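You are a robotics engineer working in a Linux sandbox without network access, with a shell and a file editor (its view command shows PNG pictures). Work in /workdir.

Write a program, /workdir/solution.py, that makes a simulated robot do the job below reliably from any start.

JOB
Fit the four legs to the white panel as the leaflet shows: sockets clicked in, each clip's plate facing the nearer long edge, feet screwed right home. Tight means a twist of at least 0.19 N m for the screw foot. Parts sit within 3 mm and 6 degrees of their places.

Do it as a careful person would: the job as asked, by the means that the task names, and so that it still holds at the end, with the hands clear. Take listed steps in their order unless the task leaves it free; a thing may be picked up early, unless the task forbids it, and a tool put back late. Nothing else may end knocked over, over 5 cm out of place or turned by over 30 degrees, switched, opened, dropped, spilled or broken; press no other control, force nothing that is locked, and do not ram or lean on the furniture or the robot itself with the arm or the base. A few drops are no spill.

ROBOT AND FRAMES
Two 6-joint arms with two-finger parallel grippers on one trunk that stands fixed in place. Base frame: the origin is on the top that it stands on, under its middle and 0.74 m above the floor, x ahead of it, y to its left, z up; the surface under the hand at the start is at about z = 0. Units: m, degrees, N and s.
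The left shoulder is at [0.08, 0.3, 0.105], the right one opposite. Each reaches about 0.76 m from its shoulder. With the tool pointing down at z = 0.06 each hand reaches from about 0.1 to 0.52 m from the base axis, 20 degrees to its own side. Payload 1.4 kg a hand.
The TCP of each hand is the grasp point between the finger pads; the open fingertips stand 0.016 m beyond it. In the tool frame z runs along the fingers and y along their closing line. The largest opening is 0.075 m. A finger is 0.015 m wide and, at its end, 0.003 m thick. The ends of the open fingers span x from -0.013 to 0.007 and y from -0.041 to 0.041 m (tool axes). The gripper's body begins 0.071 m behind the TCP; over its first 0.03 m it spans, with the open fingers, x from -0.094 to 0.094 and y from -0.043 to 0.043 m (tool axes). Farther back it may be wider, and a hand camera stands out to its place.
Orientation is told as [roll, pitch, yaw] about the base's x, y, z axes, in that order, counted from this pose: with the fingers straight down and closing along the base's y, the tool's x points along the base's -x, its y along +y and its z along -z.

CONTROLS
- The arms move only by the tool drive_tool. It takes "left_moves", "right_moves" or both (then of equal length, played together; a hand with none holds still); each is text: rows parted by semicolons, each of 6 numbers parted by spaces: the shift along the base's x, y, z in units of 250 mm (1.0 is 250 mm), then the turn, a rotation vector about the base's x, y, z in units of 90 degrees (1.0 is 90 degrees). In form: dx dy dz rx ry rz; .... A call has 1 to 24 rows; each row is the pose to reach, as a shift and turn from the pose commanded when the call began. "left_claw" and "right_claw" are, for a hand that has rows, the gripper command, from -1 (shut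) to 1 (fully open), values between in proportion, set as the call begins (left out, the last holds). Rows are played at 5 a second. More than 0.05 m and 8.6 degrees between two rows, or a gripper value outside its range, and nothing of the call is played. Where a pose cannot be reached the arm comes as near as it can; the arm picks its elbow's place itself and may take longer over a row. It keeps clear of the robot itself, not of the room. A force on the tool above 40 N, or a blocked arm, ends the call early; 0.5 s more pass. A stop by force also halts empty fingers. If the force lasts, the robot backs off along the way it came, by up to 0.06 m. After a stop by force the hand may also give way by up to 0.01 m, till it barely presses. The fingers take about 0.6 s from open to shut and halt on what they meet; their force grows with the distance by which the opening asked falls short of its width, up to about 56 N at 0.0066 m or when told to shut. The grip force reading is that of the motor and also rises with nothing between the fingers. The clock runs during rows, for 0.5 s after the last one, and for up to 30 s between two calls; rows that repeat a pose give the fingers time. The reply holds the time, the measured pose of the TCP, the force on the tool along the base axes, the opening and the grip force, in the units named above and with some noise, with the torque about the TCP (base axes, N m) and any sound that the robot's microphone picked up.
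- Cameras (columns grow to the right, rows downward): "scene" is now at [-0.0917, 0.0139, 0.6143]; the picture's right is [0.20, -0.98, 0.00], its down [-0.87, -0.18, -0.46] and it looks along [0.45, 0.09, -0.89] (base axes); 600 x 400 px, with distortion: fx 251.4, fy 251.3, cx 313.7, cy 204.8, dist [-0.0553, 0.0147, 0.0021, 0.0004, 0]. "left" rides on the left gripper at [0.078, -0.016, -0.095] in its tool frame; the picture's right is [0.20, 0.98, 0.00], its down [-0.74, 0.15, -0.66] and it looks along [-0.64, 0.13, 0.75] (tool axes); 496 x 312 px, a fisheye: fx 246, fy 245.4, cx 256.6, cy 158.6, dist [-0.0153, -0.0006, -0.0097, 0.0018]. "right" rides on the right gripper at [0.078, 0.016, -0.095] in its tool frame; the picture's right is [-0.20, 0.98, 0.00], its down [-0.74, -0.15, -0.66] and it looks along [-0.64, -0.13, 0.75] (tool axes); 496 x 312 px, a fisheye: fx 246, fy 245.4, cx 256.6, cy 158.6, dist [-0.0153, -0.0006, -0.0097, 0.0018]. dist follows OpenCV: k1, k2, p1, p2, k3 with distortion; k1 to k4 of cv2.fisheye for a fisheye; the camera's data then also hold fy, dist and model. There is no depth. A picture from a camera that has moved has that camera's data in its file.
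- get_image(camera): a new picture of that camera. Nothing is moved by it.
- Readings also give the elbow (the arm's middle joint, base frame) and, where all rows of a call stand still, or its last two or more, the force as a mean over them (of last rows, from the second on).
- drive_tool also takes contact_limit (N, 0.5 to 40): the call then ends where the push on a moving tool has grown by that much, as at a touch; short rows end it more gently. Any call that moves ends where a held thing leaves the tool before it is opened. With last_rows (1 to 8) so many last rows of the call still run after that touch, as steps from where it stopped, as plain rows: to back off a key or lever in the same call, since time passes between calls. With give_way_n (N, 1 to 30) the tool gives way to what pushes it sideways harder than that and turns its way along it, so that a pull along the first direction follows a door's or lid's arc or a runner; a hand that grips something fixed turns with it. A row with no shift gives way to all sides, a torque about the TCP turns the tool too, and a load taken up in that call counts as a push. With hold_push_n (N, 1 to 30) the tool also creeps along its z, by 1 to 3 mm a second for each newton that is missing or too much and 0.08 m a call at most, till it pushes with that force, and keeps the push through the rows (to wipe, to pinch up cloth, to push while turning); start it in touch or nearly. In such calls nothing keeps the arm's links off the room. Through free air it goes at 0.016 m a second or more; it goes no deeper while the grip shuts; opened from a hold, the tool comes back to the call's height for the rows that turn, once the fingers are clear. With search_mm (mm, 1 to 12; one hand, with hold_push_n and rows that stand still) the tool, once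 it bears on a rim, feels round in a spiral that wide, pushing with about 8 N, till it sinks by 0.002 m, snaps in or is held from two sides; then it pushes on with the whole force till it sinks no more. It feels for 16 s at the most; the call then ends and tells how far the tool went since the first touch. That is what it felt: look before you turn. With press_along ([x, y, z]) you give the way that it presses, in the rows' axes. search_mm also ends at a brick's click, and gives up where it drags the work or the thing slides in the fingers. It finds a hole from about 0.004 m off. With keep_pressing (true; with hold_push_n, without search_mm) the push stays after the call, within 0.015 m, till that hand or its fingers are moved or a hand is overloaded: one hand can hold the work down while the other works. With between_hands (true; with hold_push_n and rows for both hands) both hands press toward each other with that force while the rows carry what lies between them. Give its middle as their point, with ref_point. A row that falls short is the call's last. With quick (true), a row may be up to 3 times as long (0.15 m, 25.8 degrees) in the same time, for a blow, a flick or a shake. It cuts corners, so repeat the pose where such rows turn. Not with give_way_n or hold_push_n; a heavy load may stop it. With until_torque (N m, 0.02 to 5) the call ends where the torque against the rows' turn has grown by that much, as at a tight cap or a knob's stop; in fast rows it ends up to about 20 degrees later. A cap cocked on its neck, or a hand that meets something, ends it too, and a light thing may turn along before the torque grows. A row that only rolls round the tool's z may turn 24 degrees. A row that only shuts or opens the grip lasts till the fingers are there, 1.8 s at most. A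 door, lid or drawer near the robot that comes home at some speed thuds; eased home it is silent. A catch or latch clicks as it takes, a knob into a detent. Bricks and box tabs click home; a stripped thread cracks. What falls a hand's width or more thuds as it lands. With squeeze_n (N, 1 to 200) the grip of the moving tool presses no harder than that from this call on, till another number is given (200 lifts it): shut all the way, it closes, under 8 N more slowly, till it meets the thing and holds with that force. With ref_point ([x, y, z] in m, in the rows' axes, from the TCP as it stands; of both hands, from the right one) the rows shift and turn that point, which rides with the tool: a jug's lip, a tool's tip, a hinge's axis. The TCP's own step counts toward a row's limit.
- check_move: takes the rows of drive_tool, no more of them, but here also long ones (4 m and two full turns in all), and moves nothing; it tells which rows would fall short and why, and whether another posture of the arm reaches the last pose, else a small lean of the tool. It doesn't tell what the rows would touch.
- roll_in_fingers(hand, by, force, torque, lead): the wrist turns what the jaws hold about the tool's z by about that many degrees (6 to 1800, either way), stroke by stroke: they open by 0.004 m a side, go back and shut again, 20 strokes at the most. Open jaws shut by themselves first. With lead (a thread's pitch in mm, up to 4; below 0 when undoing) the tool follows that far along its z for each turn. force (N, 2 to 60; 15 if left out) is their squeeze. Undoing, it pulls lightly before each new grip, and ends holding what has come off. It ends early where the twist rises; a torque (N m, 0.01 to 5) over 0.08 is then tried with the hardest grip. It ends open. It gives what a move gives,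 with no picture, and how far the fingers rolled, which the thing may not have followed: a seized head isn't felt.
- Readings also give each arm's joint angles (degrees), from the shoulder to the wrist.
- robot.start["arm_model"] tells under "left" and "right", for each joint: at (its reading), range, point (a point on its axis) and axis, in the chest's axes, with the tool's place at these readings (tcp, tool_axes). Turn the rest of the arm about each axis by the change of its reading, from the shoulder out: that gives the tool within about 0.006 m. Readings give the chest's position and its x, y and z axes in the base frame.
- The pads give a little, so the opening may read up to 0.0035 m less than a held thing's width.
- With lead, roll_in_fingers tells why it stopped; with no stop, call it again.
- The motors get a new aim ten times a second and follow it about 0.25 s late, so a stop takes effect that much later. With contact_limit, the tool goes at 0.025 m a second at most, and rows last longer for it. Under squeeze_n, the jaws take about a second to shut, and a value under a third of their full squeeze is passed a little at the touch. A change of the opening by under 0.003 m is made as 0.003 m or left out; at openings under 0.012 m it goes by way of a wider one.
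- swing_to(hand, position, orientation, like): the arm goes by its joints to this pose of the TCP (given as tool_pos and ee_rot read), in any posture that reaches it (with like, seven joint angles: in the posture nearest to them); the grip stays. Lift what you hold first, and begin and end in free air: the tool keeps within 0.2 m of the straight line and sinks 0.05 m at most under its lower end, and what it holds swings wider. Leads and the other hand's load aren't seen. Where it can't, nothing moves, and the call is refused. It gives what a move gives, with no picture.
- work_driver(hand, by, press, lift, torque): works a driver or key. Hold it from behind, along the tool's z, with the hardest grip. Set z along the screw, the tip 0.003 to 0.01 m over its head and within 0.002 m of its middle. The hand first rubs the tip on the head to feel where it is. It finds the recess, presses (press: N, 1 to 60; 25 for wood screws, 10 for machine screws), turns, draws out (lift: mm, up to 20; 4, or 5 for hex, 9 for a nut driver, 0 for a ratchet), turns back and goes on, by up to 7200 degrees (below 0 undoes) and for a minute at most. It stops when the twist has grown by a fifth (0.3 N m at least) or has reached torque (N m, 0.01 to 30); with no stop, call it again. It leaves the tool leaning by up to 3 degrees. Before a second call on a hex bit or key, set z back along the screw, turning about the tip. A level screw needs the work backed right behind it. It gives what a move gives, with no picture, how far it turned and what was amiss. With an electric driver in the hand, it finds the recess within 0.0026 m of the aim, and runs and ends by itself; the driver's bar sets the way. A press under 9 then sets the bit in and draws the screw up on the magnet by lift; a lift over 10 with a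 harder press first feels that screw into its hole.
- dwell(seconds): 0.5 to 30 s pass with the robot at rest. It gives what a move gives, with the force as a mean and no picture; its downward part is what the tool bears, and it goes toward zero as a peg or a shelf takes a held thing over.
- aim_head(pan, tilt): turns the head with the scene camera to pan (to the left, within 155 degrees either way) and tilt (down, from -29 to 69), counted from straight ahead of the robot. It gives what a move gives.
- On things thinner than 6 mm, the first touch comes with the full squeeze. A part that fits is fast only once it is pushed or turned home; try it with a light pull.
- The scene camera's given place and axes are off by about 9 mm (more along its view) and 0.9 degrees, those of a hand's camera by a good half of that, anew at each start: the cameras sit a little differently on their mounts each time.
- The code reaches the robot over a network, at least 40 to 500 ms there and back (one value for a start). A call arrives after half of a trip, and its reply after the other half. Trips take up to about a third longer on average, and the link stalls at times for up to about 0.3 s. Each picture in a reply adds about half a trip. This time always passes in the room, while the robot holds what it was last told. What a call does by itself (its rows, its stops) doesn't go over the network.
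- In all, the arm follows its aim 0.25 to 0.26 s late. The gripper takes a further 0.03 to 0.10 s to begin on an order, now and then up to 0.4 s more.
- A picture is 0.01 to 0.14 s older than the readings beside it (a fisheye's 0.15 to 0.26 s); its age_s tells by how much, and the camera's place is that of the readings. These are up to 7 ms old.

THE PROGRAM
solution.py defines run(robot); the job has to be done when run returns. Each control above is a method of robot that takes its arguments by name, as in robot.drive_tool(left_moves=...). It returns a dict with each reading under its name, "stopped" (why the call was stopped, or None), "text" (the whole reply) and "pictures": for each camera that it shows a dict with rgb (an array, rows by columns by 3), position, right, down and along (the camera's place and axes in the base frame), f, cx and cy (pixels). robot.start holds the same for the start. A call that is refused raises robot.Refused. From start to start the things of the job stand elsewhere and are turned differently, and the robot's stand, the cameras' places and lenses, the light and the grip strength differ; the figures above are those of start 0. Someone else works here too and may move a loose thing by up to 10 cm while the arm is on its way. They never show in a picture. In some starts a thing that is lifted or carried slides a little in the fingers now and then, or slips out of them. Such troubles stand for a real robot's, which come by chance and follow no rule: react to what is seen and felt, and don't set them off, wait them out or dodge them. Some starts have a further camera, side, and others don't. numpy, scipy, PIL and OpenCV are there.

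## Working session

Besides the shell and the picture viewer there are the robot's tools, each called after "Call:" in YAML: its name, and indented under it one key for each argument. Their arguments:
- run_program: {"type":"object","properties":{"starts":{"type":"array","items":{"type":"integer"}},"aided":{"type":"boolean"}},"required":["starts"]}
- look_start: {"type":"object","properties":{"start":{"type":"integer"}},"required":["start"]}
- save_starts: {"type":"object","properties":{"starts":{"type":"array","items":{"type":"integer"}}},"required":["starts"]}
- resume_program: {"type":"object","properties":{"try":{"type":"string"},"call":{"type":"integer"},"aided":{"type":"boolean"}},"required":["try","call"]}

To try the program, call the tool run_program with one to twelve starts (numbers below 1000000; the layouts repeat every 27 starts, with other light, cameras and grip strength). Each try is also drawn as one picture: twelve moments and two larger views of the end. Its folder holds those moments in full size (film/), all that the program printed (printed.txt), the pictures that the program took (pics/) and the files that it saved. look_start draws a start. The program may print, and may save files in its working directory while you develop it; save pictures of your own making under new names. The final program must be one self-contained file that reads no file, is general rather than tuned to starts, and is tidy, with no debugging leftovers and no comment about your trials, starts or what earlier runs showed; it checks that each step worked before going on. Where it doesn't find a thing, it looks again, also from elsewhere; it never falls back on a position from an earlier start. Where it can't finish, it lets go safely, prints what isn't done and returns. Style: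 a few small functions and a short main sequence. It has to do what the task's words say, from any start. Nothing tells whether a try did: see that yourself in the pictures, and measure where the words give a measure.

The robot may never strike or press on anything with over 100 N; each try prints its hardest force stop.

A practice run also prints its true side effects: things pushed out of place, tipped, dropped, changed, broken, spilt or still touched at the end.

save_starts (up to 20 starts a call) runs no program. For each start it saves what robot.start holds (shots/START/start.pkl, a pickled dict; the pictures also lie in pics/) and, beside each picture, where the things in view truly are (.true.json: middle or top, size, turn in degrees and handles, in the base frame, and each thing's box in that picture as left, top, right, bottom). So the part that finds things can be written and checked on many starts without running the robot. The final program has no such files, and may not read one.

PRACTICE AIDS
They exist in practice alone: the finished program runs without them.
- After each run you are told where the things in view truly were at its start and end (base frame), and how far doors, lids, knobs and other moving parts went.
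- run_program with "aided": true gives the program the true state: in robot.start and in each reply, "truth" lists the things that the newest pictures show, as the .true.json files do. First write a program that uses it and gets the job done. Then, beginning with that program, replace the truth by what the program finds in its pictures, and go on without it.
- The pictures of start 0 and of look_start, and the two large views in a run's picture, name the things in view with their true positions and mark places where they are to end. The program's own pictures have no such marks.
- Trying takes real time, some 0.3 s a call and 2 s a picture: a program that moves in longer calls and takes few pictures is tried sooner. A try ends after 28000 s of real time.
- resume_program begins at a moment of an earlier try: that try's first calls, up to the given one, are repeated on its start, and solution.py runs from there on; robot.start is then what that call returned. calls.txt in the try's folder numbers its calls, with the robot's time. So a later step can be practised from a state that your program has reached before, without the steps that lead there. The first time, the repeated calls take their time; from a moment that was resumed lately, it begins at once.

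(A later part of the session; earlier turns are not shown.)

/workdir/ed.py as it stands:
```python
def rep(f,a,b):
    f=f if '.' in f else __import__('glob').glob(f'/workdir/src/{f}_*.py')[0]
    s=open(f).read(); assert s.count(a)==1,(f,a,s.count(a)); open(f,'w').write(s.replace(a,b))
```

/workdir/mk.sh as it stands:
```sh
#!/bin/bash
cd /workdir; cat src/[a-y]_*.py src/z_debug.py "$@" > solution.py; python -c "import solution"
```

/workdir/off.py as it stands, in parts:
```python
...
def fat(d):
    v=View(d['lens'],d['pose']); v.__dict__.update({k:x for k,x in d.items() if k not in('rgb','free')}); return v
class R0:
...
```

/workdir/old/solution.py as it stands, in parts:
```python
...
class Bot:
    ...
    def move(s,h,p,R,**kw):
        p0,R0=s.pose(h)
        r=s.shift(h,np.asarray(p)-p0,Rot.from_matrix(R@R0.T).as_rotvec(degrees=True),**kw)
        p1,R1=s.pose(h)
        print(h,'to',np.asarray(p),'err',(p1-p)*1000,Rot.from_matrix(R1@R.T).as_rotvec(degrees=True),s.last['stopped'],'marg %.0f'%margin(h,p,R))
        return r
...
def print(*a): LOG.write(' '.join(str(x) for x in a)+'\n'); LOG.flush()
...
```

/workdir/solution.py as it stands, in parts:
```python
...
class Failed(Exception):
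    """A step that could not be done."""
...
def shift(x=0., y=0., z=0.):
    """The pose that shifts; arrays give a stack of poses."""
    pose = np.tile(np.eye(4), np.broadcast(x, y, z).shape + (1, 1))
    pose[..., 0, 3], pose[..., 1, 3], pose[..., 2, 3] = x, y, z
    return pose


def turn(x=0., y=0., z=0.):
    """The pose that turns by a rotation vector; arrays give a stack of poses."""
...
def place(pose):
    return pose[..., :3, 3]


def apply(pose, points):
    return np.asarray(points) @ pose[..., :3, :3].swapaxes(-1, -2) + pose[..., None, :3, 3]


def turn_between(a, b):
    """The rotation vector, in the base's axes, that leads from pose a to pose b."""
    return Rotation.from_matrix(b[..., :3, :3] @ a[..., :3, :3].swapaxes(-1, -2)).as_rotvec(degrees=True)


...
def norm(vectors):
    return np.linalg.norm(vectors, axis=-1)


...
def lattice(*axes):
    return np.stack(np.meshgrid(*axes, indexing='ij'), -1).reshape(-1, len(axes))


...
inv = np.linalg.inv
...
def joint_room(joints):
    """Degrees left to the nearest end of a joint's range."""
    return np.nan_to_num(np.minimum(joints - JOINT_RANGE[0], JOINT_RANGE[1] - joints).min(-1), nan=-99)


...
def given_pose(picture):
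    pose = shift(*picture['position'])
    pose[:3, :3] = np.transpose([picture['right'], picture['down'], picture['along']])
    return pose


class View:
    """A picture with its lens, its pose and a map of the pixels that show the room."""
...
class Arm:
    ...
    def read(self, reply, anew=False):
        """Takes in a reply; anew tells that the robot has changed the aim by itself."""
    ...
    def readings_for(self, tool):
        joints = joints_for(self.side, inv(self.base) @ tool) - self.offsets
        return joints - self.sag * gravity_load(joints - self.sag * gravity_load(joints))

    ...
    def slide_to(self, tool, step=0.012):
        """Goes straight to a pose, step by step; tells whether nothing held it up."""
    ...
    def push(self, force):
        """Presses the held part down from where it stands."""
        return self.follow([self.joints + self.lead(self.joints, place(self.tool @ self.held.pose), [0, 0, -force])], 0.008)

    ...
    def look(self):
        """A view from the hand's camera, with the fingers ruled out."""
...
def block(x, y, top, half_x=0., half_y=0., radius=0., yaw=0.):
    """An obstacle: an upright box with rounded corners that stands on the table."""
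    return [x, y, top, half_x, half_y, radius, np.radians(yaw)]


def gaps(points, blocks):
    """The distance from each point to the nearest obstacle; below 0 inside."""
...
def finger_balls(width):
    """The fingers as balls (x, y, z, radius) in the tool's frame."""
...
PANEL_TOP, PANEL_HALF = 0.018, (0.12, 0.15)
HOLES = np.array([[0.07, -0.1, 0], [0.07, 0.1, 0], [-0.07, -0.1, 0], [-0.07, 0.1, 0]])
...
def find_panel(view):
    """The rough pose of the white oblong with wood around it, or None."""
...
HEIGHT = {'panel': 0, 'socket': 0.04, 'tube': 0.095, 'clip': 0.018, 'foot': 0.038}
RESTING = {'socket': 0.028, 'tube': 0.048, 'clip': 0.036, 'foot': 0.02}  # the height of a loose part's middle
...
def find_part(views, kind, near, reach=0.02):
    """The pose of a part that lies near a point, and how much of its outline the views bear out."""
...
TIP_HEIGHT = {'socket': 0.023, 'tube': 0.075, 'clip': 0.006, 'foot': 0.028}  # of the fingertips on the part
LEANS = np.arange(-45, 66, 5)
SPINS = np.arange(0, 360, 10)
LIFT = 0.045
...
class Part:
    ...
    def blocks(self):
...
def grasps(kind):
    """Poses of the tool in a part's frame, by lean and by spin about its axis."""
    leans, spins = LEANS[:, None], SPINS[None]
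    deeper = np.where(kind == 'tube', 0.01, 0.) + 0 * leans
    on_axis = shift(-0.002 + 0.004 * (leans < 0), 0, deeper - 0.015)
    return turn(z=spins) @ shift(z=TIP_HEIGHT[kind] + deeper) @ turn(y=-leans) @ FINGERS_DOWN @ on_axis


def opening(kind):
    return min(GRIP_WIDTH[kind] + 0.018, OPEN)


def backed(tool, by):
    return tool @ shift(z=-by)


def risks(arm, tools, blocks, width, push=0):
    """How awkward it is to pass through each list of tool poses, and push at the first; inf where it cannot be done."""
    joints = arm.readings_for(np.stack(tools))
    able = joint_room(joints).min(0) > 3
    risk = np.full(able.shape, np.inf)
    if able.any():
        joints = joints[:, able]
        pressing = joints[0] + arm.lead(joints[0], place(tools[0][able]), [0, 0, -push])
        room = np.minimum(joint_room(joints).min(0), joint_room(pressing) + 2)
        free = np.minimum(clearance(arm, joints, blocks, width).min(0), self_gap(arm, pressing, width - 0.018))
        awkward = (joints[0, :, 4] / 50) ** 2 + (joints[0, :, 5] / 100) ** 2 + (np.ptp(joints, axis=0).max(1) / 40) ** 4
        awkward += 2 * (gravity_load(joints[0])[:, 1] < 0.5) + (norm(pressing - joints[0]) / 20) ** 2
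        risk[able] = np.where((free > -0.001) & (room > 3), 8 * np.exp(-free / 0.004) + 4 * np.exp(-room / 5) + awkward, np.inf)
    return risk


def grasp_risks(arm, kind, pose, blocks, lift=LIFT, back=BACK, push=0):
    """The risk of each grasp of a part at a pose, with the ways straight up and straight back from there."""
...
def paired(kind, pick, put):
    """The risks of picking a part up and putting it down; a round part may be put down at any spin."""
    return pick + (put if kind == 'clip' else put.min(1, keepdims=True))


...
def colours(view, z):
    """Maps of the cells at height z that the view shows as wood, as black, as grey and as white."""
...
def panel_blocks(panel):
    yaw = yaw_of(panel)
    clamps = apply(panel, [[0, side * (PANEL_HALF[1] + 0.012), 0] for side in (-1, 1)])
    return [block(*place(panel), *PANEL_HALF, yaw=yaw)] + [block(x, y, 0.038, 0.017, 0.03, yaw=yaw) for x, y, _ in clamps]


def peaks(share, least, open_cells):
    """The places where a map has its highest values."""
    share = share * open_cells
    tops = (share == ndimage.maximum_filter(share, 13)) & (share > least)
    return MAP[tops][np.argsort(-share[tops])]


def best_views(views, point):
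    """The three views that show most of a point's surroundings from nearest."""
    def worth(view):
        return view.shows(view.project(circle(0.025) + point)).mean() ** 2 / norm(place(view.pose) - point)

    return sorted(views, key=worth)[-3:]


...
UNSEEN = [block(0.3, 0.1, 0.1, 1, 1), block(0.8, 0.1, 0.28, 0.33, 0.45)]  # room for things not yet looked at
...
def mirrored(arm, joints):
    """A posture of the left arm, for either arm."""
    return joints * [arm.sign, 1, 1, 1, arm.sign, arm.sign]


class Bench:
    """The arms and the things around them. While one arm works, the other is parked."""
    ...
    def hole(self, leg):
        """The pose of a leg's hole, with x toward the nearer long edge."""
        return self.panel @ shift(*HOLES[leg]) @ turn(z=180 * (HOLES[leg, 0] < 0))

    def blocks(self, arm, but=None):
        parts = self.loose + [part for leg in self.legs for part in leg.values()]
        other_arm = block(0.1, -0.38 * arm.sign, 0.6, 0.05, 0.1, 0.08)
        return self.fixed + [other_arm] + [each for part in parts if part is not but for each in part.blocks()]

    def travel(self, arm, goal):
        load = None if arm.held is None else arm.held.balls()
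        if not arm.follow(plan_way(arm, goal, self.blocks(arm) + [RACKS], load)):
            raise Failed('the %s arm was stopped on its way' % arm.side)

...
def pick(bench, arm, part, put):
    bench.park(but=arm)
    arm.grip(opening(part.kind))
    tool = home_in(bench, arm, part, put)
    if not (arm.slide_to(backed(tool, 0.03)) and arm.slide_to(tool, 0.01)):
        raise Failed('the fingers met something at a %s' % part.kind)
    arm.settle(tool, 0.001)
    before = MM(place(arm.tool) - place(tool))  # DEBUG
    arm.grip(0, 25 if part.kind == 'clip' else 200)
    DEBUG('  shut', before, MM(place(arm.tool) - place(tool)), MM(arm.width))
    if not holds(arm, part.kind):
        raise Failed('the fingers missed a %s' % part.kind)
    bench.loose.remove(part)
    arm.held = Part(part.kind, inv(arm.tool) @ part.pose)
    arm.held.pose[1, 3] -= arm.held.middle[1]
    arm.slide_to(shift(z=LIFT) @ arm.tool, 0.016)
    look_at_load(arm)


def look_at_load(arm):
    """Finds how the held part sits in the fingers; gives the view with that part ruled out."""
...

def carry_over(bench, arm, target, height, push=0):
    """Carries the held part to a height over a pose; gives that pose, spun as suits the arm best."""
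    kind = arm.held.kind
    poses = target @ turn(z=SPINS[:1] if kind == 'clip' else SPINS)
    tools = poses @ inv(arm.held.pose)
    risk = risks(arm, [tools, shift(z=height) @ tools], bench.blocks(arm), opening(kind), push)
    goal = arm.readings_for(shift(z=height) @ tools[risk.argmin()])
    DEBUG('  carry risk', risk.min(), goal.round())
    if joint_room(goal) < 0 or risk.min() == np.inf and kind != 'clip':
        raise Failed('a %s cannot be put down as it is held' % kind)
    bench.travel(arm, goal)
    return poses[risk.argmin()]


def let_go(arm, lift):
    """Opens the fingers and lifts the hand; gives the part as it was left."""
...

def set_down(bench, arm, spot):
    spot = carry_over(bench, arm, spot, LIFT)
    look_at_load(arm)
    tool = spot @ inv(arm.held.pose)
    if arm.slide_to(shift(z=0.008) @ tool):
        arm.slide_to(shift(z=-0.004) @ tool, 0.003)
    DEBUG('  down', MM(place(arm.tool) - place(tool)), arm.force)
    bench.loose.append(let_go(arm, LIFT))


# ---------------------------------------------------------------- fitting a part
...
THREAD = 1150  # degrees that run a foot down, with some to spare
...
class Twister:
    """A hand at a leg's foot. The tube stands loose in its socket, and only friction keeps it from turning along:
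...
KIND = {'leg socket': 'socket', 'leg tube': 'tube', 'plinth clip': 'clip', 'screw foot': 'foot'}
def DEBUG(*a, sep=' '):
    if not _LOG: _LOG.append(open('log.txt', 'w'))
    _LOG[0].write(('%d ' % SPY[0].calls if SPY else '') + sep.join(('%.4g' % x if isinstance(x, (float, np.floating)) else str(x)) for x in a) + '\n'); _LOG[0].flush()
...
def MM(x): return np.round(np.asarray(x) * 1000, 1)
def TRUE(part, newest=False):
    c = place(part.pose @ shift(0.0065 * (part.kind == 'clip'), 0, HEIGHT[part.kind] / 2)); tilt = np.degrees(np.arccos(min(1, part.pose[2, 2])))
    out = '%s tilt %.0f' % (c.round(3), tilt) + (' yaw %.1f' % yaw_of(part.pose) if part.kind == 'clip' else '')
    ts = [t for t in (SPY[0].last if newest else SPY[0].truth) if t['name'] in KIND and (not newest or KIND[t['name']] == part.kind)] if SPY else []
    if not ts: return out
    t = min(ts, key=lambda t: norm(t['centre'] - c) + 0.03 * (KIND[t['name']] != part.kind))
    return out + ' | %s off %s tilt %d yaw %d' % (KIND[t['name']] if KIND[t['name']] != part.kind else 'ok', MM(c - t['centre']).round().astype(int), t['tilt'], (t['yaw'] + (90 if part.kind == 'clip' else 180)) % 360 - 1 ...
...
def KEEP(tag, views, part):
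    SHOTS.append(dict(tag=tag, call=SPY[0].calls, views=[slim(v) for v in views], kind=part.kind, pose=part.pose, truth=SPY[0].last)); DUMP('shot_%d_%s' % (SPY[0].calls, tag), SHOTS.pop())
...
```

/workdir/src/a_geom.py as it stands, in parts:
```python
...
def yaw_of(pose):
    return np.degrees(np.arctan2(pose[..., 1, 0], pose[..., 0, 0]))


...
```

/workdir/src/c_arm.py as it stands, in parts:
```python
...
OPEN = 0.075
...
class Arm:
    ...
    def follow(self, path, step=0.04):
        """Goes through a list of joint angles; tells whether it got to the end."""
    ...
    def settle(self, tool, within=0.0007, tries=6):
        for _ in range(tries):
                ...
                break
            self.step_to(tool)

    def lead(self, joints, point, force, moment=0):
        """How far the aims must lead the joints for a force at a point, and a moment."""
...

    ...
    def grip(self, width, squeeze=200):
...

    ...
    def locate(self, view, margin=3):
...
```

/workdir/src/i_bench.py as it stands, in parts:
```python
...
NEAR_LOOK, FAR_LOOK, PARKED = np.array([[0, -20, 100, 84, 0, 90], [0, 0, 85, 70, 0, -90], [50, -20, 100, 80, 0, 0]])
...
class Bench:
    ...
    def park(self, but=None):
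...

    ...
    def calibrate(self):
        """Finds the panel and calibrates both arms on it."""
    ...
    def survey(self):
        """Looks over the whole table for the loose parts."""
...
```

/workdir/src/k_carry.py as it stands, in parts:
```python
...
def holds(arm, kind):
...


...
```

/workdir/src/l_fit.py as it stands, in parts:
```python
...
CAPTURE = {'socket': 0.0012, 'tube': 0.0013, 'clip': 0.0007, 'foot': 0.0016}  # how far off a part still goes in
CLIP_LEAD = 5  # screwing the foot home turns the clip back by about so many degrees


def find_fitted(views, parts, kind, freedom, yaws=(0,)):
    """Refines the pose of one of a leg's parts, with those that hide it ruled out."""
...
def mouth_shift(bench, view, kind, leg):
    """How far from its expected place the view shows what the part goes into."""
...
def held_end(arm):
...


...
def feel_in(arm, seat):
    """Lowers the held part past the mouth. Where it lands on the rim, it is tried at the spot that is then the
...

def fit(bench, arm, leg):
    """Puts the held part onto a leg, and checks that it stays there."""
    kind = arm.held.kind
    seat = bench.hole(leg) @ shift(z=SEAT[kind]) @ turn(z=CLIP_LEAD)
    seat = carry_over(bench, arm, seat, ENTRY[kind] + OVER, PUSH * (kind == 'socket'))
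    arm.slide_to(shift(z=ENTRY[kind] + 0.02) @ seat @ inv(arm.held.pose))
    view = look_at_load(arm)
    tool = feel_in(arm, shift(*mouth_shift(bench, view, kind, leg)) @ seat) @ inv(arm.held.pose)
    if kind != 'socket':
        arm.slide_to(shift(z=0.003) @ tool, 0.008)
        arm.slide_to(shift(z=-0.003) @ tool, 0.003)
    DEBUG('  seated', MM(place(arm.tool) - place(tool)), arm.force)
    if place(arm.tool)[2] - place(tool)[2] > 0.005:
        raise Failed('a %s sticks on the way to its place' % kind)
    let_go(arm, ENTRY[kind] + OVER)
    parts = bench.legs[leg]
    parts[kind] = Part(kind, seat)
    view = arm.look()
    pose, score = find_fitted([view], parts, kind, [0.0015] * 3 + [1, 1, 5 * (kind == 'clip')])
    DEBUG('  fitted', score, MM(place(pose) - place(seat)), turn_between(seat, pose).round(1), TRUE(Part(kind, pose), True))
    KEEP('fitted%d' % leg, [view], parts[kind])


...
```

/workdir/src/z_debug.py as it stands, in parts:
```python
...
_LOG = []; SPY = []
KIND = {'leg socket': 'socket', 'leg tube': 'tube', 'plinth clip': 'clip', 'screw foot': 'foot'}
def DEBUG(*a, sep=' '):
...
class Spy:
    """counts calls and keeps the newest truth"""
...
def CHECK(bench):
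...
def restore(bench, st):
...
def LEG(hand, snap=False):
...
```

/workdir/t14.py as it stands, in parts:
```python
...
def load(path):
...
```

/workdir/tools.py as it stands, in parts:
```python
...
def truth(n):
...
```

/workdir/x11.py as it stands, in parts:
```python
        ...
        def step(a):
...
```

```bash
cd /workdir; cp -r src src_032; python - <<'E'
from ed import rep
# --- racks, clamps
rep('d', "RACKS = block(0.3, 0.1, 0.027, 1, 1)", "RACK_TOP = 0.026\nRACKS = block(0.3, 0.1, RACK_TOP + 0.001, 1, 1)")
rep('h', """    clamps = apply(panel, [[0, side * (PANEL_HALF[1] + 0.012), 0] for side in (-1, 1)])
    return [block(*place(panel), *PANEL_HALF, yaw=yaw)] + [block(x, y, 0.038, 0.017, 0.03, yaw=yaw) for x, y, _ in clamps]
""", """    clamps = apply(panel, [[0, side * (PANEL_HALF[1] + 0.014), 0] for side in (-1, 1)])
    return [block(*place(panel), *PANEL_HALF, yaw=yaw)] + [block(x, y, *size, yaw=yaw) for x, y, _ in clamps
                                                           for size in ((0.024, 0.013, 0.026), (0.031, 0.008, 0.008))]
""")
rep('g', """    return risk + (aside / 25) ** 2 + ((LEANS[:, None] - 15) / 35) ** 2
""", """    lowest = apply(pose @ grasps(kind), finger_balls(opening(kind))[:, :3])[..., 2].min(-1)
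    dip = min(RACK_TOP, place(pose @ shift(z=TIP_HEIGHT[kind]))[2]) - lowest  # a low finger may meet a rack
    return risk + (aside / 25) ** 2 + ((LEANS[:, None] - 15) / 35) ** 2 + (dip.clip(0) / 0.006) ** 2
""")
# --- survey
rep('f', "RESTING = {'socket': 0.028, 'tube': 0.048, 'clip': 0.036, 'foot': 0.02}  # the height of a loose part's middle\n", "")
rep('h', """    sites = [(spot, ['tube', 'socket', 'foot']) for spot in
             peaks(cv2.GaussianBlur(black / (black + 2 * wood + white + 0.5), (0, 0), 2), 0.3, open_cells)]
    sites += [(spot, ['clip']) for spot in
              peaks(cv2.GaussianBlur(grey / (grey + black + wood + white + 0.5), (0, 0), 4), 0.1, open_cells)]
    fits, found = [], []
    for spot, kinds in sites:
        near = best_views(views, [*spot, 0.03])
        fits += [(*find_part(near, kind, [*spot, RESTING[kind]], 0.02 if kind == 'clip' else 0.012), kind) for kind in kinds]
""", """    sites = [(kind, [*spot, z]) for kind, z in (('tube', 0.048), ('socket', 0.028), ('foot', 0.02)) for spot in
             peaks(cv2.GaussianBlur(black / (black + 2 * wood + white + 0.5), (0, 0), 2), 0.3, open_cells)]
    for z in 0.01, 0.01 + RACK_TOP:
        wood, black, grey, white = sum(colours(view, z + 0.003) for view in views)
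        sites += [('clip', [*spot, z]) for spot in
                  peaks(cv2.GaussianBlur(grey / (grey + black + wood + white + 0.5), (0, 0), 4), 0.1, open_cells)]
    fits = [(*find_part(best_views(views, middle), kind, middle, 0.02 if kind == 'clip' else 0.012), kind)
            for kind, middle in sites]
    found = []
""")
rep('i', """        self.panel, self.fixed, self.loose, self.legs = None, UNSEEN, [], [{} for _ in HOLES]
""", """        self.panel, self.fixed, self.surveys = None, UNSEEN, 0
        self.loose, self.legs = [], [{} for _ in HOLES]
        self.vacated = {kind: [] for kind in KINDS}  # where parts stood upright before they were taken
        self.thread_left = [THREAD for _ in HOLES]  # degrees until each foot is down; None once it is tight
""")
rep('i', """        \"\"\"Looks over the whole table for the loose parts.\"\"\"
        views = []
        for arm in self.arms:
            postures = np.array([mirrored(arm, look + [swing, 0, 0, 0, 0, 0])""", """        \"\"\"Looks over the whole table for the loose parts, each time from other places.\"\"\"
        views, aside = [], self.surveys * 10 % 25
        self.surveys += 1
        for arm in self.arms:
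            postures = np.array([mirrored(arm, look + [swing - aside, 0, 0, 0, 0, 0])""")
E
cat > src/j_plan.py <<'E'
# ---------------------------------------------------------------- choosing what to move

KINDS = ('socket', 'tube', 'clip', 'foot')
SEAT = {'socket': -0.0125, 'tube': 0.005, 'clip': 0.0275, 'foot': 0.0865}  # a part's lower end over the panel
ENTRY = {'socket': 0.0125, 'tube': 0.0225, 'clip': 0.0725, 'foot': 0.0135}  # how far it slides to get there
CLIP_LEAD = 5  # screwing the foot home turns the clip back by about so many degrees
OVER = 0.035
PUSH = 33
BETWEEN_ARMS = lattice([0.11, 0.13], np.arange(-0.14, 0.15, 0.02), [0])


def seat_of(bench, kind, leg):
    return bench.hole(leg) @ shift(z=SEAT[kind]) @ turn(z=CLIP_LEAD)


def seat_risks(bench, arm, kind, leg):
    return grasp_risks(arm, kind, seat_of(bench, kind, leg), bench.blocks(arm), ENTRY[kind] + OVER, 0, PUSH * (kind == 'socket'))


def free_spots(bench, kind):
    """Poses at which a part can be set down to be grasped anew."""
    spots, columns = [], [[x, y, 1, *rest] for x, y, _, *rest in bench.blocks(bench.arms[0])]
    for places, most in (BETWEEN_ARMS, 3), (np.reshape(bench.vacated[kind], (-1, 3)), 6):
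        room = gaps(places + [0, 0, 0.2], columns)
        for spot in places[np.argsort(abs(places[:, 1]) / 10 - room.clip(None, 0.07))]:
            if len(spots) < most and gaps(spot + [0, 0, 0.2], columns) > 0.04 and all(norm(spot - other) > 0.05 for other in spots):
                spots.append(spot)
    return [shift(*spot) @ turn(z=yaw) for spot in spots for yaw in (range(0, 360, 30) if kind == 'clip' else [0])]


def next_move(bench, kind):
    """The safest way to get a part to a leg that lacks it: the arm, the part, the risks of putting it down,
    and either the leg or a spot where it has to be set down on the way."""
    parts = [part for part in bench.loose if part.kind == kind]
    picks = {(arm, part): grasp_risks(arm, kind, part.pose, bench.blocks(arm, part)) for arm in bench.arms for part in parts}
    seats = [(arm, leg, seat_risks(bench, arm, kind, leg)) for arm in bench.arms for leg in range(4) if kind not in bench.legs[leg]]
    moves = [(paired(kind, picks[arm, part], put).min(), arm, part, put, leg, None) for arm, leg, put in seats for part in parts]
    if all(move[0] > 5 for move in moves):
        for spot in free_spots(bench, kind):
            there = {arm: grasp_risks(arm, kind, spot, bench.blocks(arm)) for arm in bench.arms}
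            onward = 3 + min(paired(kind, there[arm], put).min() for arm, _, put in seats)
            moves += [(paired(kind, pick, there[arm]).min() + onward, arm, part, there[arm], None, spot)
                      for (arm, part), pick in picks.items()]
    risk, *move = min(moves, key=lambda move: move[0], default=[np.inf])
    if risk == np.inf:
        raise Failed('no %s can be got to its place' % kind)
    DEBUG('move', kind, 'leg', move[3], 'risk', risk, move[0].side, move[1].middle, 'direct' if move[4] is None else place(move[4]))
    return move


E
python - <<'E'
from ed import rep
rep('k', """    if not (arm.slide_to(backed(tool, 0.03)) and arm.slide_to(tool, 0.01)):
        raise Failed""", """    if not (arm.slide_to(backed(tool, 0.03)) and arm.slide_to(tool, 0.01)):
        x, y, z = min(apply(arm.tool, finger_balls(arm.width)[:, :3]), key=lambda point: point[2])
        if abs(z - RACK_TOP) < 0.007:
            bench.fixed.append(block(x, y, RACK_TOP, radius=0.008))
        DEBUG('  met', x, y, z, arm.force)
        raise Failed""")
rep('k', """    bench.loose.remove(part)
""", """    bench.loose.remove(part)
    if part.pose[2, 2] > np.cos(np.radians(4)):
        bench.vacated[part.kind].append(place(part.pose))
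""")
rep('k', '''def carry_over(bench, arm, target, height, push=0):
    """Carries the held part to a height over a pose; gives that pose, spun as suits the arm best."""
    kind = arm.held.kind
    poses = target @ turn(z=SPINS[:1] if kind == 'clip' else SPINS)
    tools = poses @ inv(arm.held.pose)
    risk = risks(arm, [tools, shift(z=height) @ tools], bench.blocks(arm), opening(kind), push)
    goal = arm.readings_for(shift(z=height) @ tools[risk.argmin()])
    DEBUG('  carry risk', risk.min(), goal.round())
    if joint_room(goal) < 0 or risk.min() == np.inf and kind != 'clip':
        raise Failed('a %s cannot be put down as it is held' % kind)
    bench.travel(arm, goal)
''', '''def carry_over(bench, arm, targets, height, push=0):
    """Carries the held part to a height over the handiest of some poses; gives that pose, spun as suits the arm."""
    kind = arm.held.kind
    poses = np.concatenate([target @ turn(z=SPINS[:1] if kind == 'clip' else SPINS) for target in targets])
    tools = poses @ inv(arm.held.pose)
    risk = risks(arm, [tools, shift(z=height) @ tools], bench.blocks(arm), opening(kind), push, slack=2)
    goal = arm.readings_for(shift(z=height) @ tools[risk.argmin()])
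    DEBUG('  carry risk', risk.min(), goal.round())
    if risk.min() == np.inf:
        raise Failed('a %s cannot be put down as it is held' % kind)
    bench.travel(arm, goal)
''')
rep('k', '''def set_down(bench, arm, spot):
    spot = carry_over(bench, arm, spot, LIFT)
''', '''def set_down(bench, arm, spots):
    spot = carry_over(bench, arm, spots, LIFT)
''')
rep('k', '''    DEBUG('  down', MM(place(arm.tool) - place(tool)), arm.force)
''', '''    DEBUG('  down', MM(place(arm.tool) - place(tool)), arm.force)
    if place(arm.tool)[2] - place(tool)[2] > 0.012:
        raise Failed('a %s cannot be set down' % arm.held.kind)
''')
rep('g', '''def risks(arm, tools, blocks, width, push=0):
    """How awkward it is to pass through each list of tool poses, and push at the first; inf where it cannot be done."""
    joints = arm.readings_for(np.stack(tools))
    able = joint_room(joints).min(0) > 3
''', '''def risks(arm, tools, blocks, width, push=0, slack=0):
    """How awkward it is to pass through each list of tool poses, and push at the first; inf where it cannot be done.
    Slack takes so many degrees and millimetres off the margins."""
    joints = arm.readings_for(np.stack(tools))
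    able = joint_room(joints).min(0) > 3 - slack
''')
rep('g', """        risk[able] = np.where((free > -0.001) & (room > 3), 8 * np.exp(-free / 0.004) + 4 * np.exp(-room / 5) + awkward, np.inf)
""", """        awkward += 8 * np.exp(-free / 0.004) + 4 * np.exp(-room / 5)
        risk[able] = np.where((free > -0.001 * (1 + slack)) & (room > 3 - slack), awkward, np.inf)
""")
rep('l', "CLIP_LEAD = 5  # screwing the foot home turns the clip back by about so many degrees\n", "")
s=open('src/l_fit.py').read(); s=s[:s.index('def fit(bench')]
s+='''def lower(arm, tool):
    """Slides the held part down to its seat, easing off where it binds; gives the distance that is left."""
    for _ in range(3):
        if arm.slide_to(shift(z=0.003) @ tool, 0.008):
            arm.slide_to(shift(z=-0.003) @ tool, 0.003)
            break
        DEBUG('  binds', MM(place(arm.tool) - place(tool)), arm.force)
        arm.push(0)
        tool = shift(*(place(arm.tool) - place(tool))[:2]) @ tool
    DEBUG('  seated', MM(place(arm.tool) - place(tool)), arm.force)
    return place(arm.tool)[2] - place(tool)[2]


def fit(bench, arm, leg):
    """Puts the held part onto a leg, and checks that it stays there."""
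    kind = arm.held.kind
    seat = carry_over(bench, arm, [seat_of(bench, kind, leg)], ENTRY[kind] + OVER, PUSH * (kind == 'socket'))
    arm.slide_to(shift(z=ENTRY[kind] + 0.02) @ seat @ inv(arm.held.pose))
    view = look_at_load(arm)
    tool = feel_in(arm, shift(*mouth_shift(bench, view, kind, leg)) @ seat) @ inv(arm.held.pose)
    short = 0 if kind == 'socket' else lower(arm, tool)
    if short > (0.05 if kind == 'clip' else 0.005):  # a clip that is let go slides down the rest of its tube
        raise Failed('a %s sticks on the way to its place' % kind)
    let_go(arm, ENTRY[kind] + OVER - short)
    parts = dict(bench.legs[leg], **{kind: Part(kind, seat)})
    if kind != 'clip':  # a clip shows better from the side, when its foot is screwed in
        view = arm.look()
        pose, score = find_fitted([view], parts, kind, [0.0015] * 3 + [1, 1, 0])
        DEBUG('  fitted', score, MM(place(pose) - place(seat)), turn_between(seat, pose).round(1), TRUE(Part(kind, pose), True))
        KEEP('fitted%d' % leg, [view], parts[kind])
        if score < 0.3:
            raise Failed('a %s has not stayed in its place' % kind)
    bench.legs[leg] = parts


def add_part(bench, kind):
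    """Gets a part to a leg, setting it down on the way where one grasp will not do."""
    for _ in range(3):
        arm, part, put, leg, spot = next_move(bench, kind)
        pick(bench, arm, part, put)
        if spot is None:
            return fit(bench, arm, leg)
        set_down(bench, arm, [spot])
    raise Failed('no %s can be got to its place' % kind)


'''
open('src/l_fit.py','w').write(s)
E
cat > t15.py <<'E'
import solution as S, tools, off, numpy as np, sys, time, pickle, os
from solution import *
def layout(n):
    st=tools.load(n); b=Bench(off.R0); T=tools.truth(n)
    p=st['pictures']['scene']; b.panel=find_panel(View(p,given_pose(p)))
    if b.panel is None: return None
    b.panel=shift(0.335 if b.panel[0,3]>0.315 else 0.285,np.round(b.panel[1,3]/0.05)*0.05,0.018)
    b.fixed=panel_blocks(b.panel); rng=np.random.default_rng(n)
    for t in T:
        if t['name']=='leaflet':
            yaw=t['yaw']+90; F=shift(*t['centre'][:2])@turn(z=yaw)@shift(-0.0965)
            b.fixed+=[block(*place(F@shift(0.15+z/2))[:2],z+0.055,0.155,0.215,yaw=yaw) for z in np.arange(0,0.25,0.055)]
        elif t['name'] in KIND:
            k=KIND[t['name']]; a=rng.uniform(0,2*np.pi)
            b.loose.append(Part(k,shift(*t['centre'])@turn(t['tilt']*np.cos(a),t['tilt']*np.sin(a))@turn(z=t['yaw']-90)@shift(-0.0065*(k=='clip'),0,-HEIGHT[k]/2)))
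    return b
if __name__=='__main__':
  for n in map(int,sys.argv[1:]):
    b=layout(n)
    if b is None: print(n,'no panel'); continue
    t=time.time(); out=[]; log=[]; S.DEBUG=lambda *a,**k: log.append(a)
    for kind in KINDS:
        out.append('|')
        for _ in range(4):
            op=[l for l in range(4) if kind not in b.legs[l]][0]
            if not any(p.kind==kind for p in b.loose): b.legs[op][kind]=Part(kind,seat_of(b,kind,op)); out.append('-'); continue
            for k in range(3):
                try: arm,part,put,leg,spot=next_move(b,kind)
                except Failed as e: out.append('FAIL'); b.legs[op][kind]=Part(kind,seat_of(b,kind,op)); break
                out.append('%s%s%.0f'%(arm.side[0],'%d:'%leg if spot is None else '>' if spot[0,3]<0.131 else '^',log[-1][5]))
                if part.pose[2,2]>0.997: b.vacated[kind].append(place(part.pose))
                if spot is None:
                    b.loose.remove(part); b.legs[leg][kind]=Part(kind,seat_of(b,kind,leg))
                    if kind=='foot':
                        try: h=Twister(b,leg); out.append('(%s%.0f)'%(h.arm.side[0],log[-1][3]))
                        except Failed: out.append('(FAIL)')
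                    break
                part.pose=spot
    print(n,place(b.panel)[:2].round(2),' '.join(out),'%.0fs'%(time.time()-t),flush=True)
E
```

```text
(no output)
```

```bash
cd /workdir; cat > src/m_screw.py <<'E'
# ---------------------------------------------------------------- screwing a foot home

HOME = 0.0775  # the lower end of a foot that is home, over the panel
THREAD = 1150  # degrees that run a foot down, with some to spare
TIGHT = 0.19 + 0.06  # as the wrist feels it, with its own friction


class Twister:
    """A hand at a leg's foot. The tube stands loose in its socket, and only friction keeps it from turning along:
    pressing down is enough to run the foot in, and for the last twist the tube is also wedged over toward the clip's
    plate. Wedged over the other way, it takes the clip along."""

    def __init__(self, bench, leg):
        self.hole, self.parts = bench.hole(leg), bench.legs[leg]
        self.angle = self.give = self.yaw = 0
        entry = np.searchsorted(LEANS, np.maximum(LEANS, 15))  # an upright hand cannot rise far near the shoulder
        choices = []
        for arm in bench.arms:
            blocks = bench.blocks(arm, self.parts['foot'])
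            entering, turning, *wedging = (grasp_risks(arm, 'foot', self.foot(0, tilt), blocks, lift, 0, push) for
                                           tilt, lift, push in ((0, 0.035, 0), (0, 0, 18), (7, 0, 27), (-6, 0, 10)))
            for half in 3, 4, 5, 6:
                risk = np.max([entering[entry], ndimage.maximum_filter1d(turning, 2 * half + 1, mode='wrap'),
                               *ndimage.maximum_filter1d(wedging, 5, mode='wrap')], 0) + 24 / half
                choices.append((risk.min(), arm, 10 * half, *np.unravel_index(risk.argmin(), risk.shape)))
        risk, self.arm, self.half, lean, spin = min(choices, key=lambda choice: choice[0])
        if risk == np.inf:
            raise Failed('a foot cannot be turned')
        self.grasp = grasps('foot')[lean, spin]
        self.above = shift(z=0.035) @ self.foot(0) @ grasps('foot')[entry[lean], spin]
        DEBUG('screw leg', leg, 'risk', risk - 240 / self.half, self.arm.side, 'half', self.half, 'lean', LEANS[lean], self.arm.readings_for(self.foot(0) @ self.grasp).round())

    def foot(self, angles, tilt=0):
        """The foot's pose with the tube tipped over its lower edge, toward the clip's plate."""
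        edge = turn(z=self.yaw) @ shift(0.016 * np.sign(tilt), 0, SEAT['tube'])
        return self.hole @ edge @ turn(y=tilt) @ inv(edge) @ shift(z=HOME - 0.0015) @ turn(z=angles)

    def go(self, end, push=0, tilt=0, step=0.04):
        """Turns the hand about the leg, pressing on the foot."""
        feet = self.foot(np.linspace(self.angle, end, 2 + int(abs(end - self.angle) / 10))[1:], tilt)
        joints, self.angle = self.arm.readings_for(feet @ self.grasp), end
        force, moment = [[3 * (tilt > 0), 0, -push], [0, max(0.1 * tilt - 0.2, 0), 0]] @ (self.hole @ turn(z=self.yaw))[:3, :3].T
        if not self.arm.follow(joints + self.give + self.arm.lead(joints, place(feet @ shift(z=0.031)), force, moment), step):
            raise Failed('the hand was stopped while it turned a foot')

    def twist(self):
        """The twist that the hand feels about the foot."""
        cap = place(self.arm.tool @ inv(self.grasp) @ shift(z=0.031))
        return (self.arm.torque + np.cross(place(self.arm.tool) - cap, self.arm.force))[2]

    def stroke(self, angles, push, tilt=0):
        """Grips the foot and turns it through some angles; gives the twist at each after the first."""
        arm, start, end = self.arm, angles[0], angles[-1]
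        self.go(start)
        arm.settle(self.foot(start) @ self.grasp, 0.0015, 2)
        arm.grip(0)
        if not holds(arm, 'foot'):
            raise Failed('the fingers missed a foot')
        self.go(start, 0.85 * push if tilt else push, step=0.015)
        if tilt:
            self.give = arm.joints - arm.readings_for(self.foot(start) @ self.grasp)
            self.go(start, push, tilt, 0.005)
        twists = []
        for angle in angles[1:]:
            self.go(angle, push, tilt)
            twists.append(self.twist())
        DEBUG('   stroke', start, end, push, tilt, np.round(twists, 2), arm.force, MM(place(arm.tool) - place(self.foot(end, tilt) @ self.grasp)), LEG(self, True) if tilt else '')
        if tilt:
            self.go(end, 0.9 * push, step=0.01)
        self.give = 0
        self.go(end, 2, step=0.015)
        arm.grip(opening('foot'))
        return twists

    def tighten(self, tilt):
        """A long stroke to the thread's end and a short one that tries it; gives the twist that the foot stood."""
        if np.mean(self.stroke(np.linspace(22, -22, 5), 25, tilt)[1:]) < 0.15:
            return 0
        return max(self.stroke([6, -3, -7], 27, tilt + 1))

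    def find_clip(self):
        """Looks from both sides how far the clip's plate faces askew."""
        views = []
        for angle in sorted([-self.half, self.half], key=lambda angle: abs(angle - self.angle)):
            self.go(angle)
            views.append(self.arm.look())
        pose, score = find_fitted(views, self.parts, 'clip', [0.0015] * 3 + [1, 1, 6], range(-24, 17, 8))
        DEBUG('  clip', score, yaw_of(inv(self.hole) @ pose), MM(place(pose) - place(self.parts['clip'].pose)), LEG(self))
        KEEP('clip', views, Part('clip', pose))
        if score < 0.2:
            raise Failed('a clip is not to be seen on its leg')
        self.yaw = yaw_of(inv(self.hole) @ pose)


def screw_home(bench, leg):
    """Runs a foot down, tightens it, and turns the clip to face the edge."""
    hand = Twister(bench, leg)
    arm, half = hand.arm, hand.half
    bench.park(but=arm)
    arm.grip(opening('foot'))
    bench.travel(arm, arm.readings_for(hand.above))
    if not arm.slide_to(hand.foot(0) @ hand.grasp):
        raise Failed('the fingers met something at a foot')
    for tilt in 6, 6.5, 7, 7.5:
        if bench.thread_left[leg] is None:
            break
        while bench.thread_left[leg] > 0:
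            hand.stroke([half, -half], 18)
            bench.thread_left[leg] -= 2 * half - 7
        twist = hand.tighten(tilt)
        bench.thread_left[leg] = None if twist > TIGHT else 0 if twist else 200
    if bench.thread_left[leg] is not None:
        raise Failed('a foot does not come tight')
    hand.parts['foot'].pose = hand.hole @ shift(z=HOME)
    hand.find_clip()
    for tilt in -5.5, -5.7, -5.9, -6.1, -6.3, -6.5:
        if abs(hand.yaw) > 3:
            hand.stroke(np.clip([0.5 * hand.yaw, -0.5 * hand.yaw], -20, 20), 10, tilt)
            hand.find_clip()
    hand.go(0)
    arm.slide_to(hand.above)
    if abs(hand.yaw) > 5:
        raise Failed('a clip stays askew')


E
cat > src/y_main.py <<'E'
# ---------------------------------------------------------------- the job

def free_hands(bench):
    """After a mishap: lifts the hands, and sets down what they hold."""
    for arm in bench.arms:
        if arm.held and holds(arm, arm.held.kind):
            arm.push(0)
            arm.slide_to(shift(z=max(0.14 - held_end(arm)[2], 0) if held_end(arm)[2] > 0.02 else LIFT) @ arm.tool)
            set_down(bench, arm, free_spots(bench, arm.held.kind))
        elif abs(arm.aim - mirrored(arm, PARKED)).max() > 1:
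            arm.follow([arm.joints], 0.01)
            arm.grip(min(arm.width + 0.018, OPEN) if arm.width < 0.048 else OPEN)
            arm.held = None
            arm.slide_to(shift(z=0.03) @ arm.tool)


def attempt(bench, step, *what):
    """Does a step; where it goes wrong, the table is looked over and it is begun anew."""
    for tries in range(5):
        try:
            if tries:
                free_hands(bench)
                bench.survey()
            return step(bench, *what)
        except (Failed, bench.robot.Refused) as trouble:
            DEBUG('FAILED', trouble)
            if tries == 4:
                raise


def work(bench):
    for kind in KINDS:
        while any(kind not in leg for leg in bench.legs):
            attempt(bench, add_part, kind)
            CHECK(bench)
            for leg in range(4):
                if 'foot' in bench.legs[leg] and bench.thread_left[leg] is not None:
                    attempt(bench, screw_home, leg)
                    CHECK(bench)
    bench.park()


def run(robot):
    bench = Bench(Spy(robot))
    try:
        bench.calibrate()
        bench.survey()
        CHECK(bench)
        work(bench)
    except (Failed, robot.Refused) as trouble:
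        print('Not finished:', trouble)


E
./mk.sh; cat > t44.py <<'E'
from off import *
import glob
for f in sorted(glob.glob('runs/037_start5/shot_*clip.pkl'))[:8:3]+sorted(glob.glob('runs/032_start*/shot_*clip.pkl')):
    D=pickle.load(open(f,'rb')); run=f.split('/')[1].replace('037','032')
    st=pickle.load(open(f'runs/{run}/state_%d.pkl'%(1127 if run.endswith('5') else 1379),'rb')); b=restore(Bench(R0),st); arm=b.arms[0]
    V=[arm.locate(fat(d)) for d in D['views']]; parts=b.legs[0]; parts['foot'].pose=b.hole(0)@shift(z=HOME)
    t=[t for t in D['truth'] if t['name']=='plinth clip' and norm((t['centre']-place(b.hole(0)))[:2])<0.03][0]
    R=[find_fitted(V,parts,'clip',[0.0015]*3+[1,1,6],[y]) for y in range(-180,180,15)]
    print(f[5:],t['yaw']-90,' '.join('%.0f:%.0f'%(yaw_of(p),100*s) for p,s in R))
E
python t44.py; (python t15.py 0 1 2 3 4 5 6 7 8 9 10 11 12 13 > p1.txt &  python t15.py 14 15 16 17 18 19 20 21 22 23 24 25 26 > p2.txt; wait); cat p1.txt p2.txt
```

```text
037_start5/shot_1148_clip.pkl 3.0 -176:22 -163:16 -147:20 -131:25 -115:23 -97:19 -82:14 -66:13 -53:15 -37:17 -23:23 -4:23 4:44 17:21 35:26 48:23 57:22 79:17 91:17 113:11 127:12 145:11 152:16 175:17
037_start5/shot_1199_clip.pkl 1.0 -180:21 -162:18 -148:22 -133:20 -109:17 -94:11 -83:15 -74:11 -52:9 -40:12 -31:21 -8:21 1:40 18:23 36:24 50:19 58:15 80:13 96:14 106:10 134:11 144:10 156:16 174:19
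037_start5/shot_1249_clip.pkl 12.0 179:17 -158:19 -149:18 -135:21 -113:18 -90:13 -80:12 -68:13 -54:12 -47:11 -26:12 -11:14 13:38 13:37 31:20 43:18 60:19 80:17 92:13 104:12 131:9 146:14 154:12 174:18
032_start17/shot_1480_clip.pkl 9.0 -166:24 -158:23 -148:24 -134:20 -118:22 -95:20 -81:16 -63:15 -56:15 -43:18 -21:19 -10:21 10:44 10:43 35:25 44:22 61:20 86:16 92:14 118:11 122:14 145:14 150:17 172:21
032_start17/shot_1679_clip.pkl 3.0 -167:16 -158:16 -149:19 -136:19 -112:19 -93:18 -77:19 -68:15 -52:13 -41:16 -26:17 -1:23 3:34 16:18 35:24 43:22 71:19 84:18 90:17 107:10 131:12 139:13 149:16 170:18
032_start17/shot_1883_clip.pkl -6.0 -165:17 -158:19 -149:16 -135:17 -114:21 -94:15 -77:17 -65:15 -49:15 -36:21 -23:18 -7:33 -7:41 11:23 36:19 47:19 65:17 80:15 91:10 115:10 124:9 145:10 149:16 174:16
032_start17/shot_2081_clip.pkl -17.0 -176:21 -160:16 -148:20 -121:22 -112:23 -94:20 -84:18 -69:17 -54:20 -41:19 -16:44 -16:42 1:22 18:17 46:17 53:23 64:18 81:16 94:14 107:11 128:9 142:16 148:17 170:18
032_start5/shot_1232_clip.pkl 6.0 177:14 -156:20 -148:18 -131:23 -114:19 -95:21 -82:13 -71:17 -58:12 -36:17 -26:21 -16:16 6:40 17:23 37:25 47:21 63:12 78:20 89:18 104:12 127:10 148:13 153:17 171:16
032_start5/shot_1429_clip.pkl 0.0 180:17 -161:19 -149:16 -131:22 -110:18 -93:12 -85:13 -77:15 -54:13 -39:16 -28:21 -7:22 1:40 15:22 37:26 45:22 54:21 77:18 94:14 104:12 126:13 144:12 159:16 173:17
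032_start5/shot_1626_clip.pkl -3.0 179:18 -156:17 -147:17 -133:19 -113:18 -89:12 -87:14 -71:16 -48:15 -39:16 -28:20 -11:23 -4:38 21:21 33:23 46:19 55:19 76:11 89:15 105:10 128:9 146:11 152:19 171:16
032_start5/shot_1821_clip.pkl -7.0 -179:18 -157:20 -147:18 -131:20 -113:20 -93:14 -81:15 -66:11 -47:17 -45:16 -24:18 -14:21 -7:39 25:19 38:20 54:16 60:18 75:17 92:13 105:10 129:9 141:12 152:20 168:17
0 [0.34 0.15] | l3:1 l2:2 l1:6 - | l2:0 l1:0 l0:0 l3:2 | l3:2 r2:2 r^5 l1:2 r^7 l0:3 | r2:0 (l1) r0:1 (l1) l1:1 (l1) l3:1 (l1) 15s
1 [0.28 0.2 ] | l2:1 l1:2 l0:2 l3:2 | l1:0 l0:0 l2:1 l3:4 | l1:1 l2:2 r^5 l0:2 l3:7 | r2:0 (l1) l0:0 (l1) l1:1 (l1) l3:3 (l2) 13s
2 [0.34 0.1 ] | l3:2 l1:2 l2:2 l0:2 | l1:0 l2:0 l3:0 l0:1 | r2:2 r0:4 r>12 l1:5 r>13 l3:6 | r2:0 (r1) l1:1 (l1) r0:1 (l2) r>3 l3:0 (l1) 15s
3 [0.34 0.25] | l3:1 l2:1 l1:2 l0:5 | l1:0 l2:0 l0:0 l3:0 | l3:1 l2:2 l1:5 r^5 l0:2 | l0:0 (l1) r2:1 (l1) l1:1 (l1) r>4 l3:0 (l1) 12s
4 [0.28 0.2 ] | l2:1 l1:2 l0:2 l3:5 | l1:0 l0:0 l2:0 l3:2 | l1:1 l0:2 r2:3 r^7 l3:3 | r2:0 (l1) l1:1 (l1) r0:1 (l1) l3:8 (l2) 10s
5 [0.28 0.1 ] | l1:2 l3:2 l2:2 l0:3 | l1:0 l2:0 l0:0 l3:6 | r2:2 r^5 l1:2 r^6 l3:2 r^8 l0:3 | r2:0 (l1) r0:0 (l1) l1:1 (l1) l>6 l3:1 (l1) 16s
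6 [0.34 0.15] | l3:2 l2:2 l1:2 l0:3 | l2:0 l1:0 l0:1 l3:3 | l1:1 r2:2 r^5 l3:1 l0:4 | r2:0 (l1) r0:1 (l1) l1:1 (l1) r>4 l3:0 (l1) 9s
7 [0.34 0.25] | l3:1 l2:2 l1:3 l0:4 | l1:0 l0:0 l2:0 l3:1 | l1:2 r^6 l2:2 l0:7 l3:2 | l1:0 (l1) l2:0 (l1) l0:1 (l1) r>3 l3:0 (l1) 11s
8 [0.34 0.15] | l3:2 l2:2 l1:3 l0:3 | l1:0 l2:0 l0:1 l3:1 | l3:2 r2:2 r^5 l1:2 r^7 l0:2 | l2:0 (l1) r0:2 (l1) l3:3 (l1) r>4 l1:0 (l1) 13s
9 [0.34 0.15] | l3:2 l2:2 l1:2 l0:4 | l2:0 l1:0 l0:0 l3:2 | r2:2 r^5 l1:1 r^5 l3:1 r^6 l0:2 | r2:0 (l1) l1:0 (l1) r0:1 (l1) r>4 l3:0 (l1) 16s
10 [0.28 0.1 ] | l1:2 l3:2 l2:2 l0:2 | l1:0 l2:0 l0:0 l3:4 | r2:2 r0:3 r^5 l3:2 r^6 l1:2 | r2:0 (l1) r0:0 (l1) l1:1 (l1) r>4 l3:1 (l1) 14s
11 [0.34 0.15] | l2:2 l3:2 l0:2 l1:6 | l2:0 l1:0 l0:0 l3:0 | r2:2 l1:2 r^5 l3:1 r^6 l0:2 | l2:0 (l1) r0:1 (l1) l1:4 (l1) r>3 l3:0 (l1) 12s
12 [0.34 0.25] | l3:1 l2:2 l1:2 l0:2 | l1:0 l2:0 l0:0 - | l3:1 l1:3 r2:4 r^5 l0:1 | l1:0 (l1) l2:0 (l1) r0:2 (l1) r>4 l3:0 (l1) 10s
13 [0.34 0.25] | l3:1 l2:2 l1:2 l0:3 | l1:0 l2:0 l0:0 l3:4 | l3:1 l2:2 l1:4 r^5 l0:2 | l1:0 (l1) r2:1 (l1) r0:2 (l1) r>3 l3:0 (l1) 9s
14 [0.34 0.15] | l3:1 l2:2 l1:2 l0:5 | l2:0 l1:0 l0:0 l3:1 | r2:2 r0:5 r^5 l3:1 r^5 l1:2 | r2:0 (l1) l1:1 (l1) r0:1 (l1) r>9 l3:0 (l1) 12s
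15 [0.28 0.2 ] | l2:1 l1:2 l0:2 l3:3 | l1:0 l0:0 l2:0 l3:1 | l2:2 l1:2 l0:3 r^8 l3:3 | r2:0 (l1) l0:1 (l1) r>3 l1:0 (l1) r>6 l3:1 (l2) 11s
16 [0.34 0.15] | l3:1 l2:2 l1:2 l0:2 | l2:0 l1:0 l0:0 l3:1 | l3:2 r2:3 r0:4 r^6 l1:1 | l2:0 (l1) r0:1 (l1) l1:2 (l1) r>4 l3:0 (l1) 10s
17 [0.34 0.1 ] | l3:1 l1:2 l^15 l2:2 - | l1:0 l2:0 l3:0 l0:0 | r2:2 l3:2 r^5 l1:2 r^7 l0:3 | r2:0 (r1) l1:0 (l1) r0:1 (l2) r>6 l3:0 (l1) 15s
18 [0.34 0.2 ] | l3:1 l2:2 l1:2 l0:3 | l2:0 l1:0 l0:0 l3:2 | l1:2 l2:2 l0:5 r^5 l3:1 | l1:0 (l1) r2:0 (l1) l0:1 (l1) l3:2 (l1) 9s
19 [0.28 0.25] | l2:2 l1:2 l0:3 l3:7 | l0:0 l1:0 l2:0 l3:1 | l2:2 l1:2 r0:5 l3:7 | l1:0 (l1) l0:0 (l1) l2:1 (l1) r>5 l3:1 (l2) 9s
20 [0.34 0.15] | l3:2 l2:2 l1:2 l0:4 | l2:0 l1:0 l0:0 l3:1 | l3:2 r2:2 r^5 l1:2 r^7 l0:2 | l1:0 (l1) r2:0 (l1) r0:1 (l1) l3:6 (l1) 14s
21 [0.28 0.2 ] | l2:1 l1:2 l0:3 l3:4 | l1:0 l0:0 l2:0 l3:5 | l2:2 l1:3 r0:5 r^7 l3:3 | r2:0 (l1) r0:1 (l1) l1:2 (l1) - 8s
22 [0.34 0.25] | l3:1 l2:2 l1:2 l0:3 | l1:0 l2:0 l0:0 l3:4 | l3:1 l2:2 l1:5 r^5 l0:2 | l1:0 (l1) l0:0 (l1) l2:1 (l1) l3:2 (l1) 9s
23 [0.34 0.15] | l3:2 l2:2 l1:2 - | l2:0 l1:0 l0:0 l3:2 | l3:2 r2:2 l1:3 r^6 l0:2 | r2:0 (l1) r0:1 (l1) l1:2 (l1) r>4 l3:0 (l1) 10s
24 [0.34 0.1 ] | l3:1 l1:2 l2:2 l0:5 | l1:0 l2:0 l3:0 l0:1 | r2:2 l3:2 r0:5 r^6 l1:2 | r2:0 (r1) r0:1 (l2) r3:5 (l1) r>5 l1:0 (l1) 14s
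25 [0.34 0.15] | l3:2 l2:2 l1:2 l0:2 | l2:0 l1:0 l0:0 l3:3 | l3:2 r2:2 r0:4 r^5 l1:1 | r2:0 (l1) l1:0 (l1) l0:1 (l1) r>4 l3:0 (l1) 10s
26 [0.34 0.15] | l3:2 l2:2 l1:2 l0:3 | l2:0 l1:0 l3:0 l0:0 | l3:2 r2:2 r0:4 r^5 l1:2 | l2:0 (l1) r0:1 (l1) l3:3 (l1) r>4 l1:0 (l1) 10s
```

```bash
cd /workdir; python - <<'E'
from ed import rep
rep('m', """        pose, score = find_fitted(views, self.parts, 'clip', [0.0015] * 3 + [1, 1, 6], range(-24, 17, 8))
""", """        pose, score = find_fitted(views, self.parts, 'clip', [0.0015] * 3 + [1, 1, 6], range(-18, 13, 6))
        if score < 0.3:
            pose, score = find_fitted(views, self.parts, 'clip', [0.0015] * 3 + [1, 1, 6], range(-177, 180, 6))
""")
rep('m', "if score < 0.2:", "if score < 0.25:")
rep('y', """            arm.slide_to(shift(z=max(0.14 - held_end(arm)[2], 0) if held_end(arm)[2] > 0.02 else LIFT) @ arm.tool)
            set_down(bench, arm, free_spots(bench, arm.held.kind))
""", """            kind, ends = arm.held.kind, held_end(arm) - apply(bench.panel, HOLES)
            on_leg = norm(ends[:, :2]).min() < 0.03
            arm.slide_to(shift(z=max(SEAT[kind] + ENTRY[kind] + OVER - ends[0, 2], 0) if on_leg else 0.01) @ arm.tool)
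            set_down(bench, arm, free_spots(bench, kind))
""")
E
grep -n "^HOLES" src/*; cat t34.py | head -20; ./mk.sh
```

```text
src/e_cal.py:4:HOLES = np.array([[0.07, -0.1, 0], [0.07, 0.1, 0], [-0.07, -0.1, 0], [-0.07, 0.1, 0]])
from t15 import *
import mock
b0=layout(4); m=mock.Mock(S,4); b=Bench(Spy(m)); b.panel=b0.panel; b.fixed=b0.fixed; b.loose=[]
S.DEBUG=lambda *a,**k: print(*a); S.holds=lambda a,k: True; S.DUMP=lambda *a:None
for leg in range(4): b.legs[leg]={k:Part(k,b.hole(leg)@shift(z=SEAT[k])) for k in KINDS}
for arm in b.arms: arm.follow([arm.joints + [0, -15, 15, -10, 0, 0]])
c=m.calls; screw_home(b,3); print(m.calls-c); screw_home(b,2)
```

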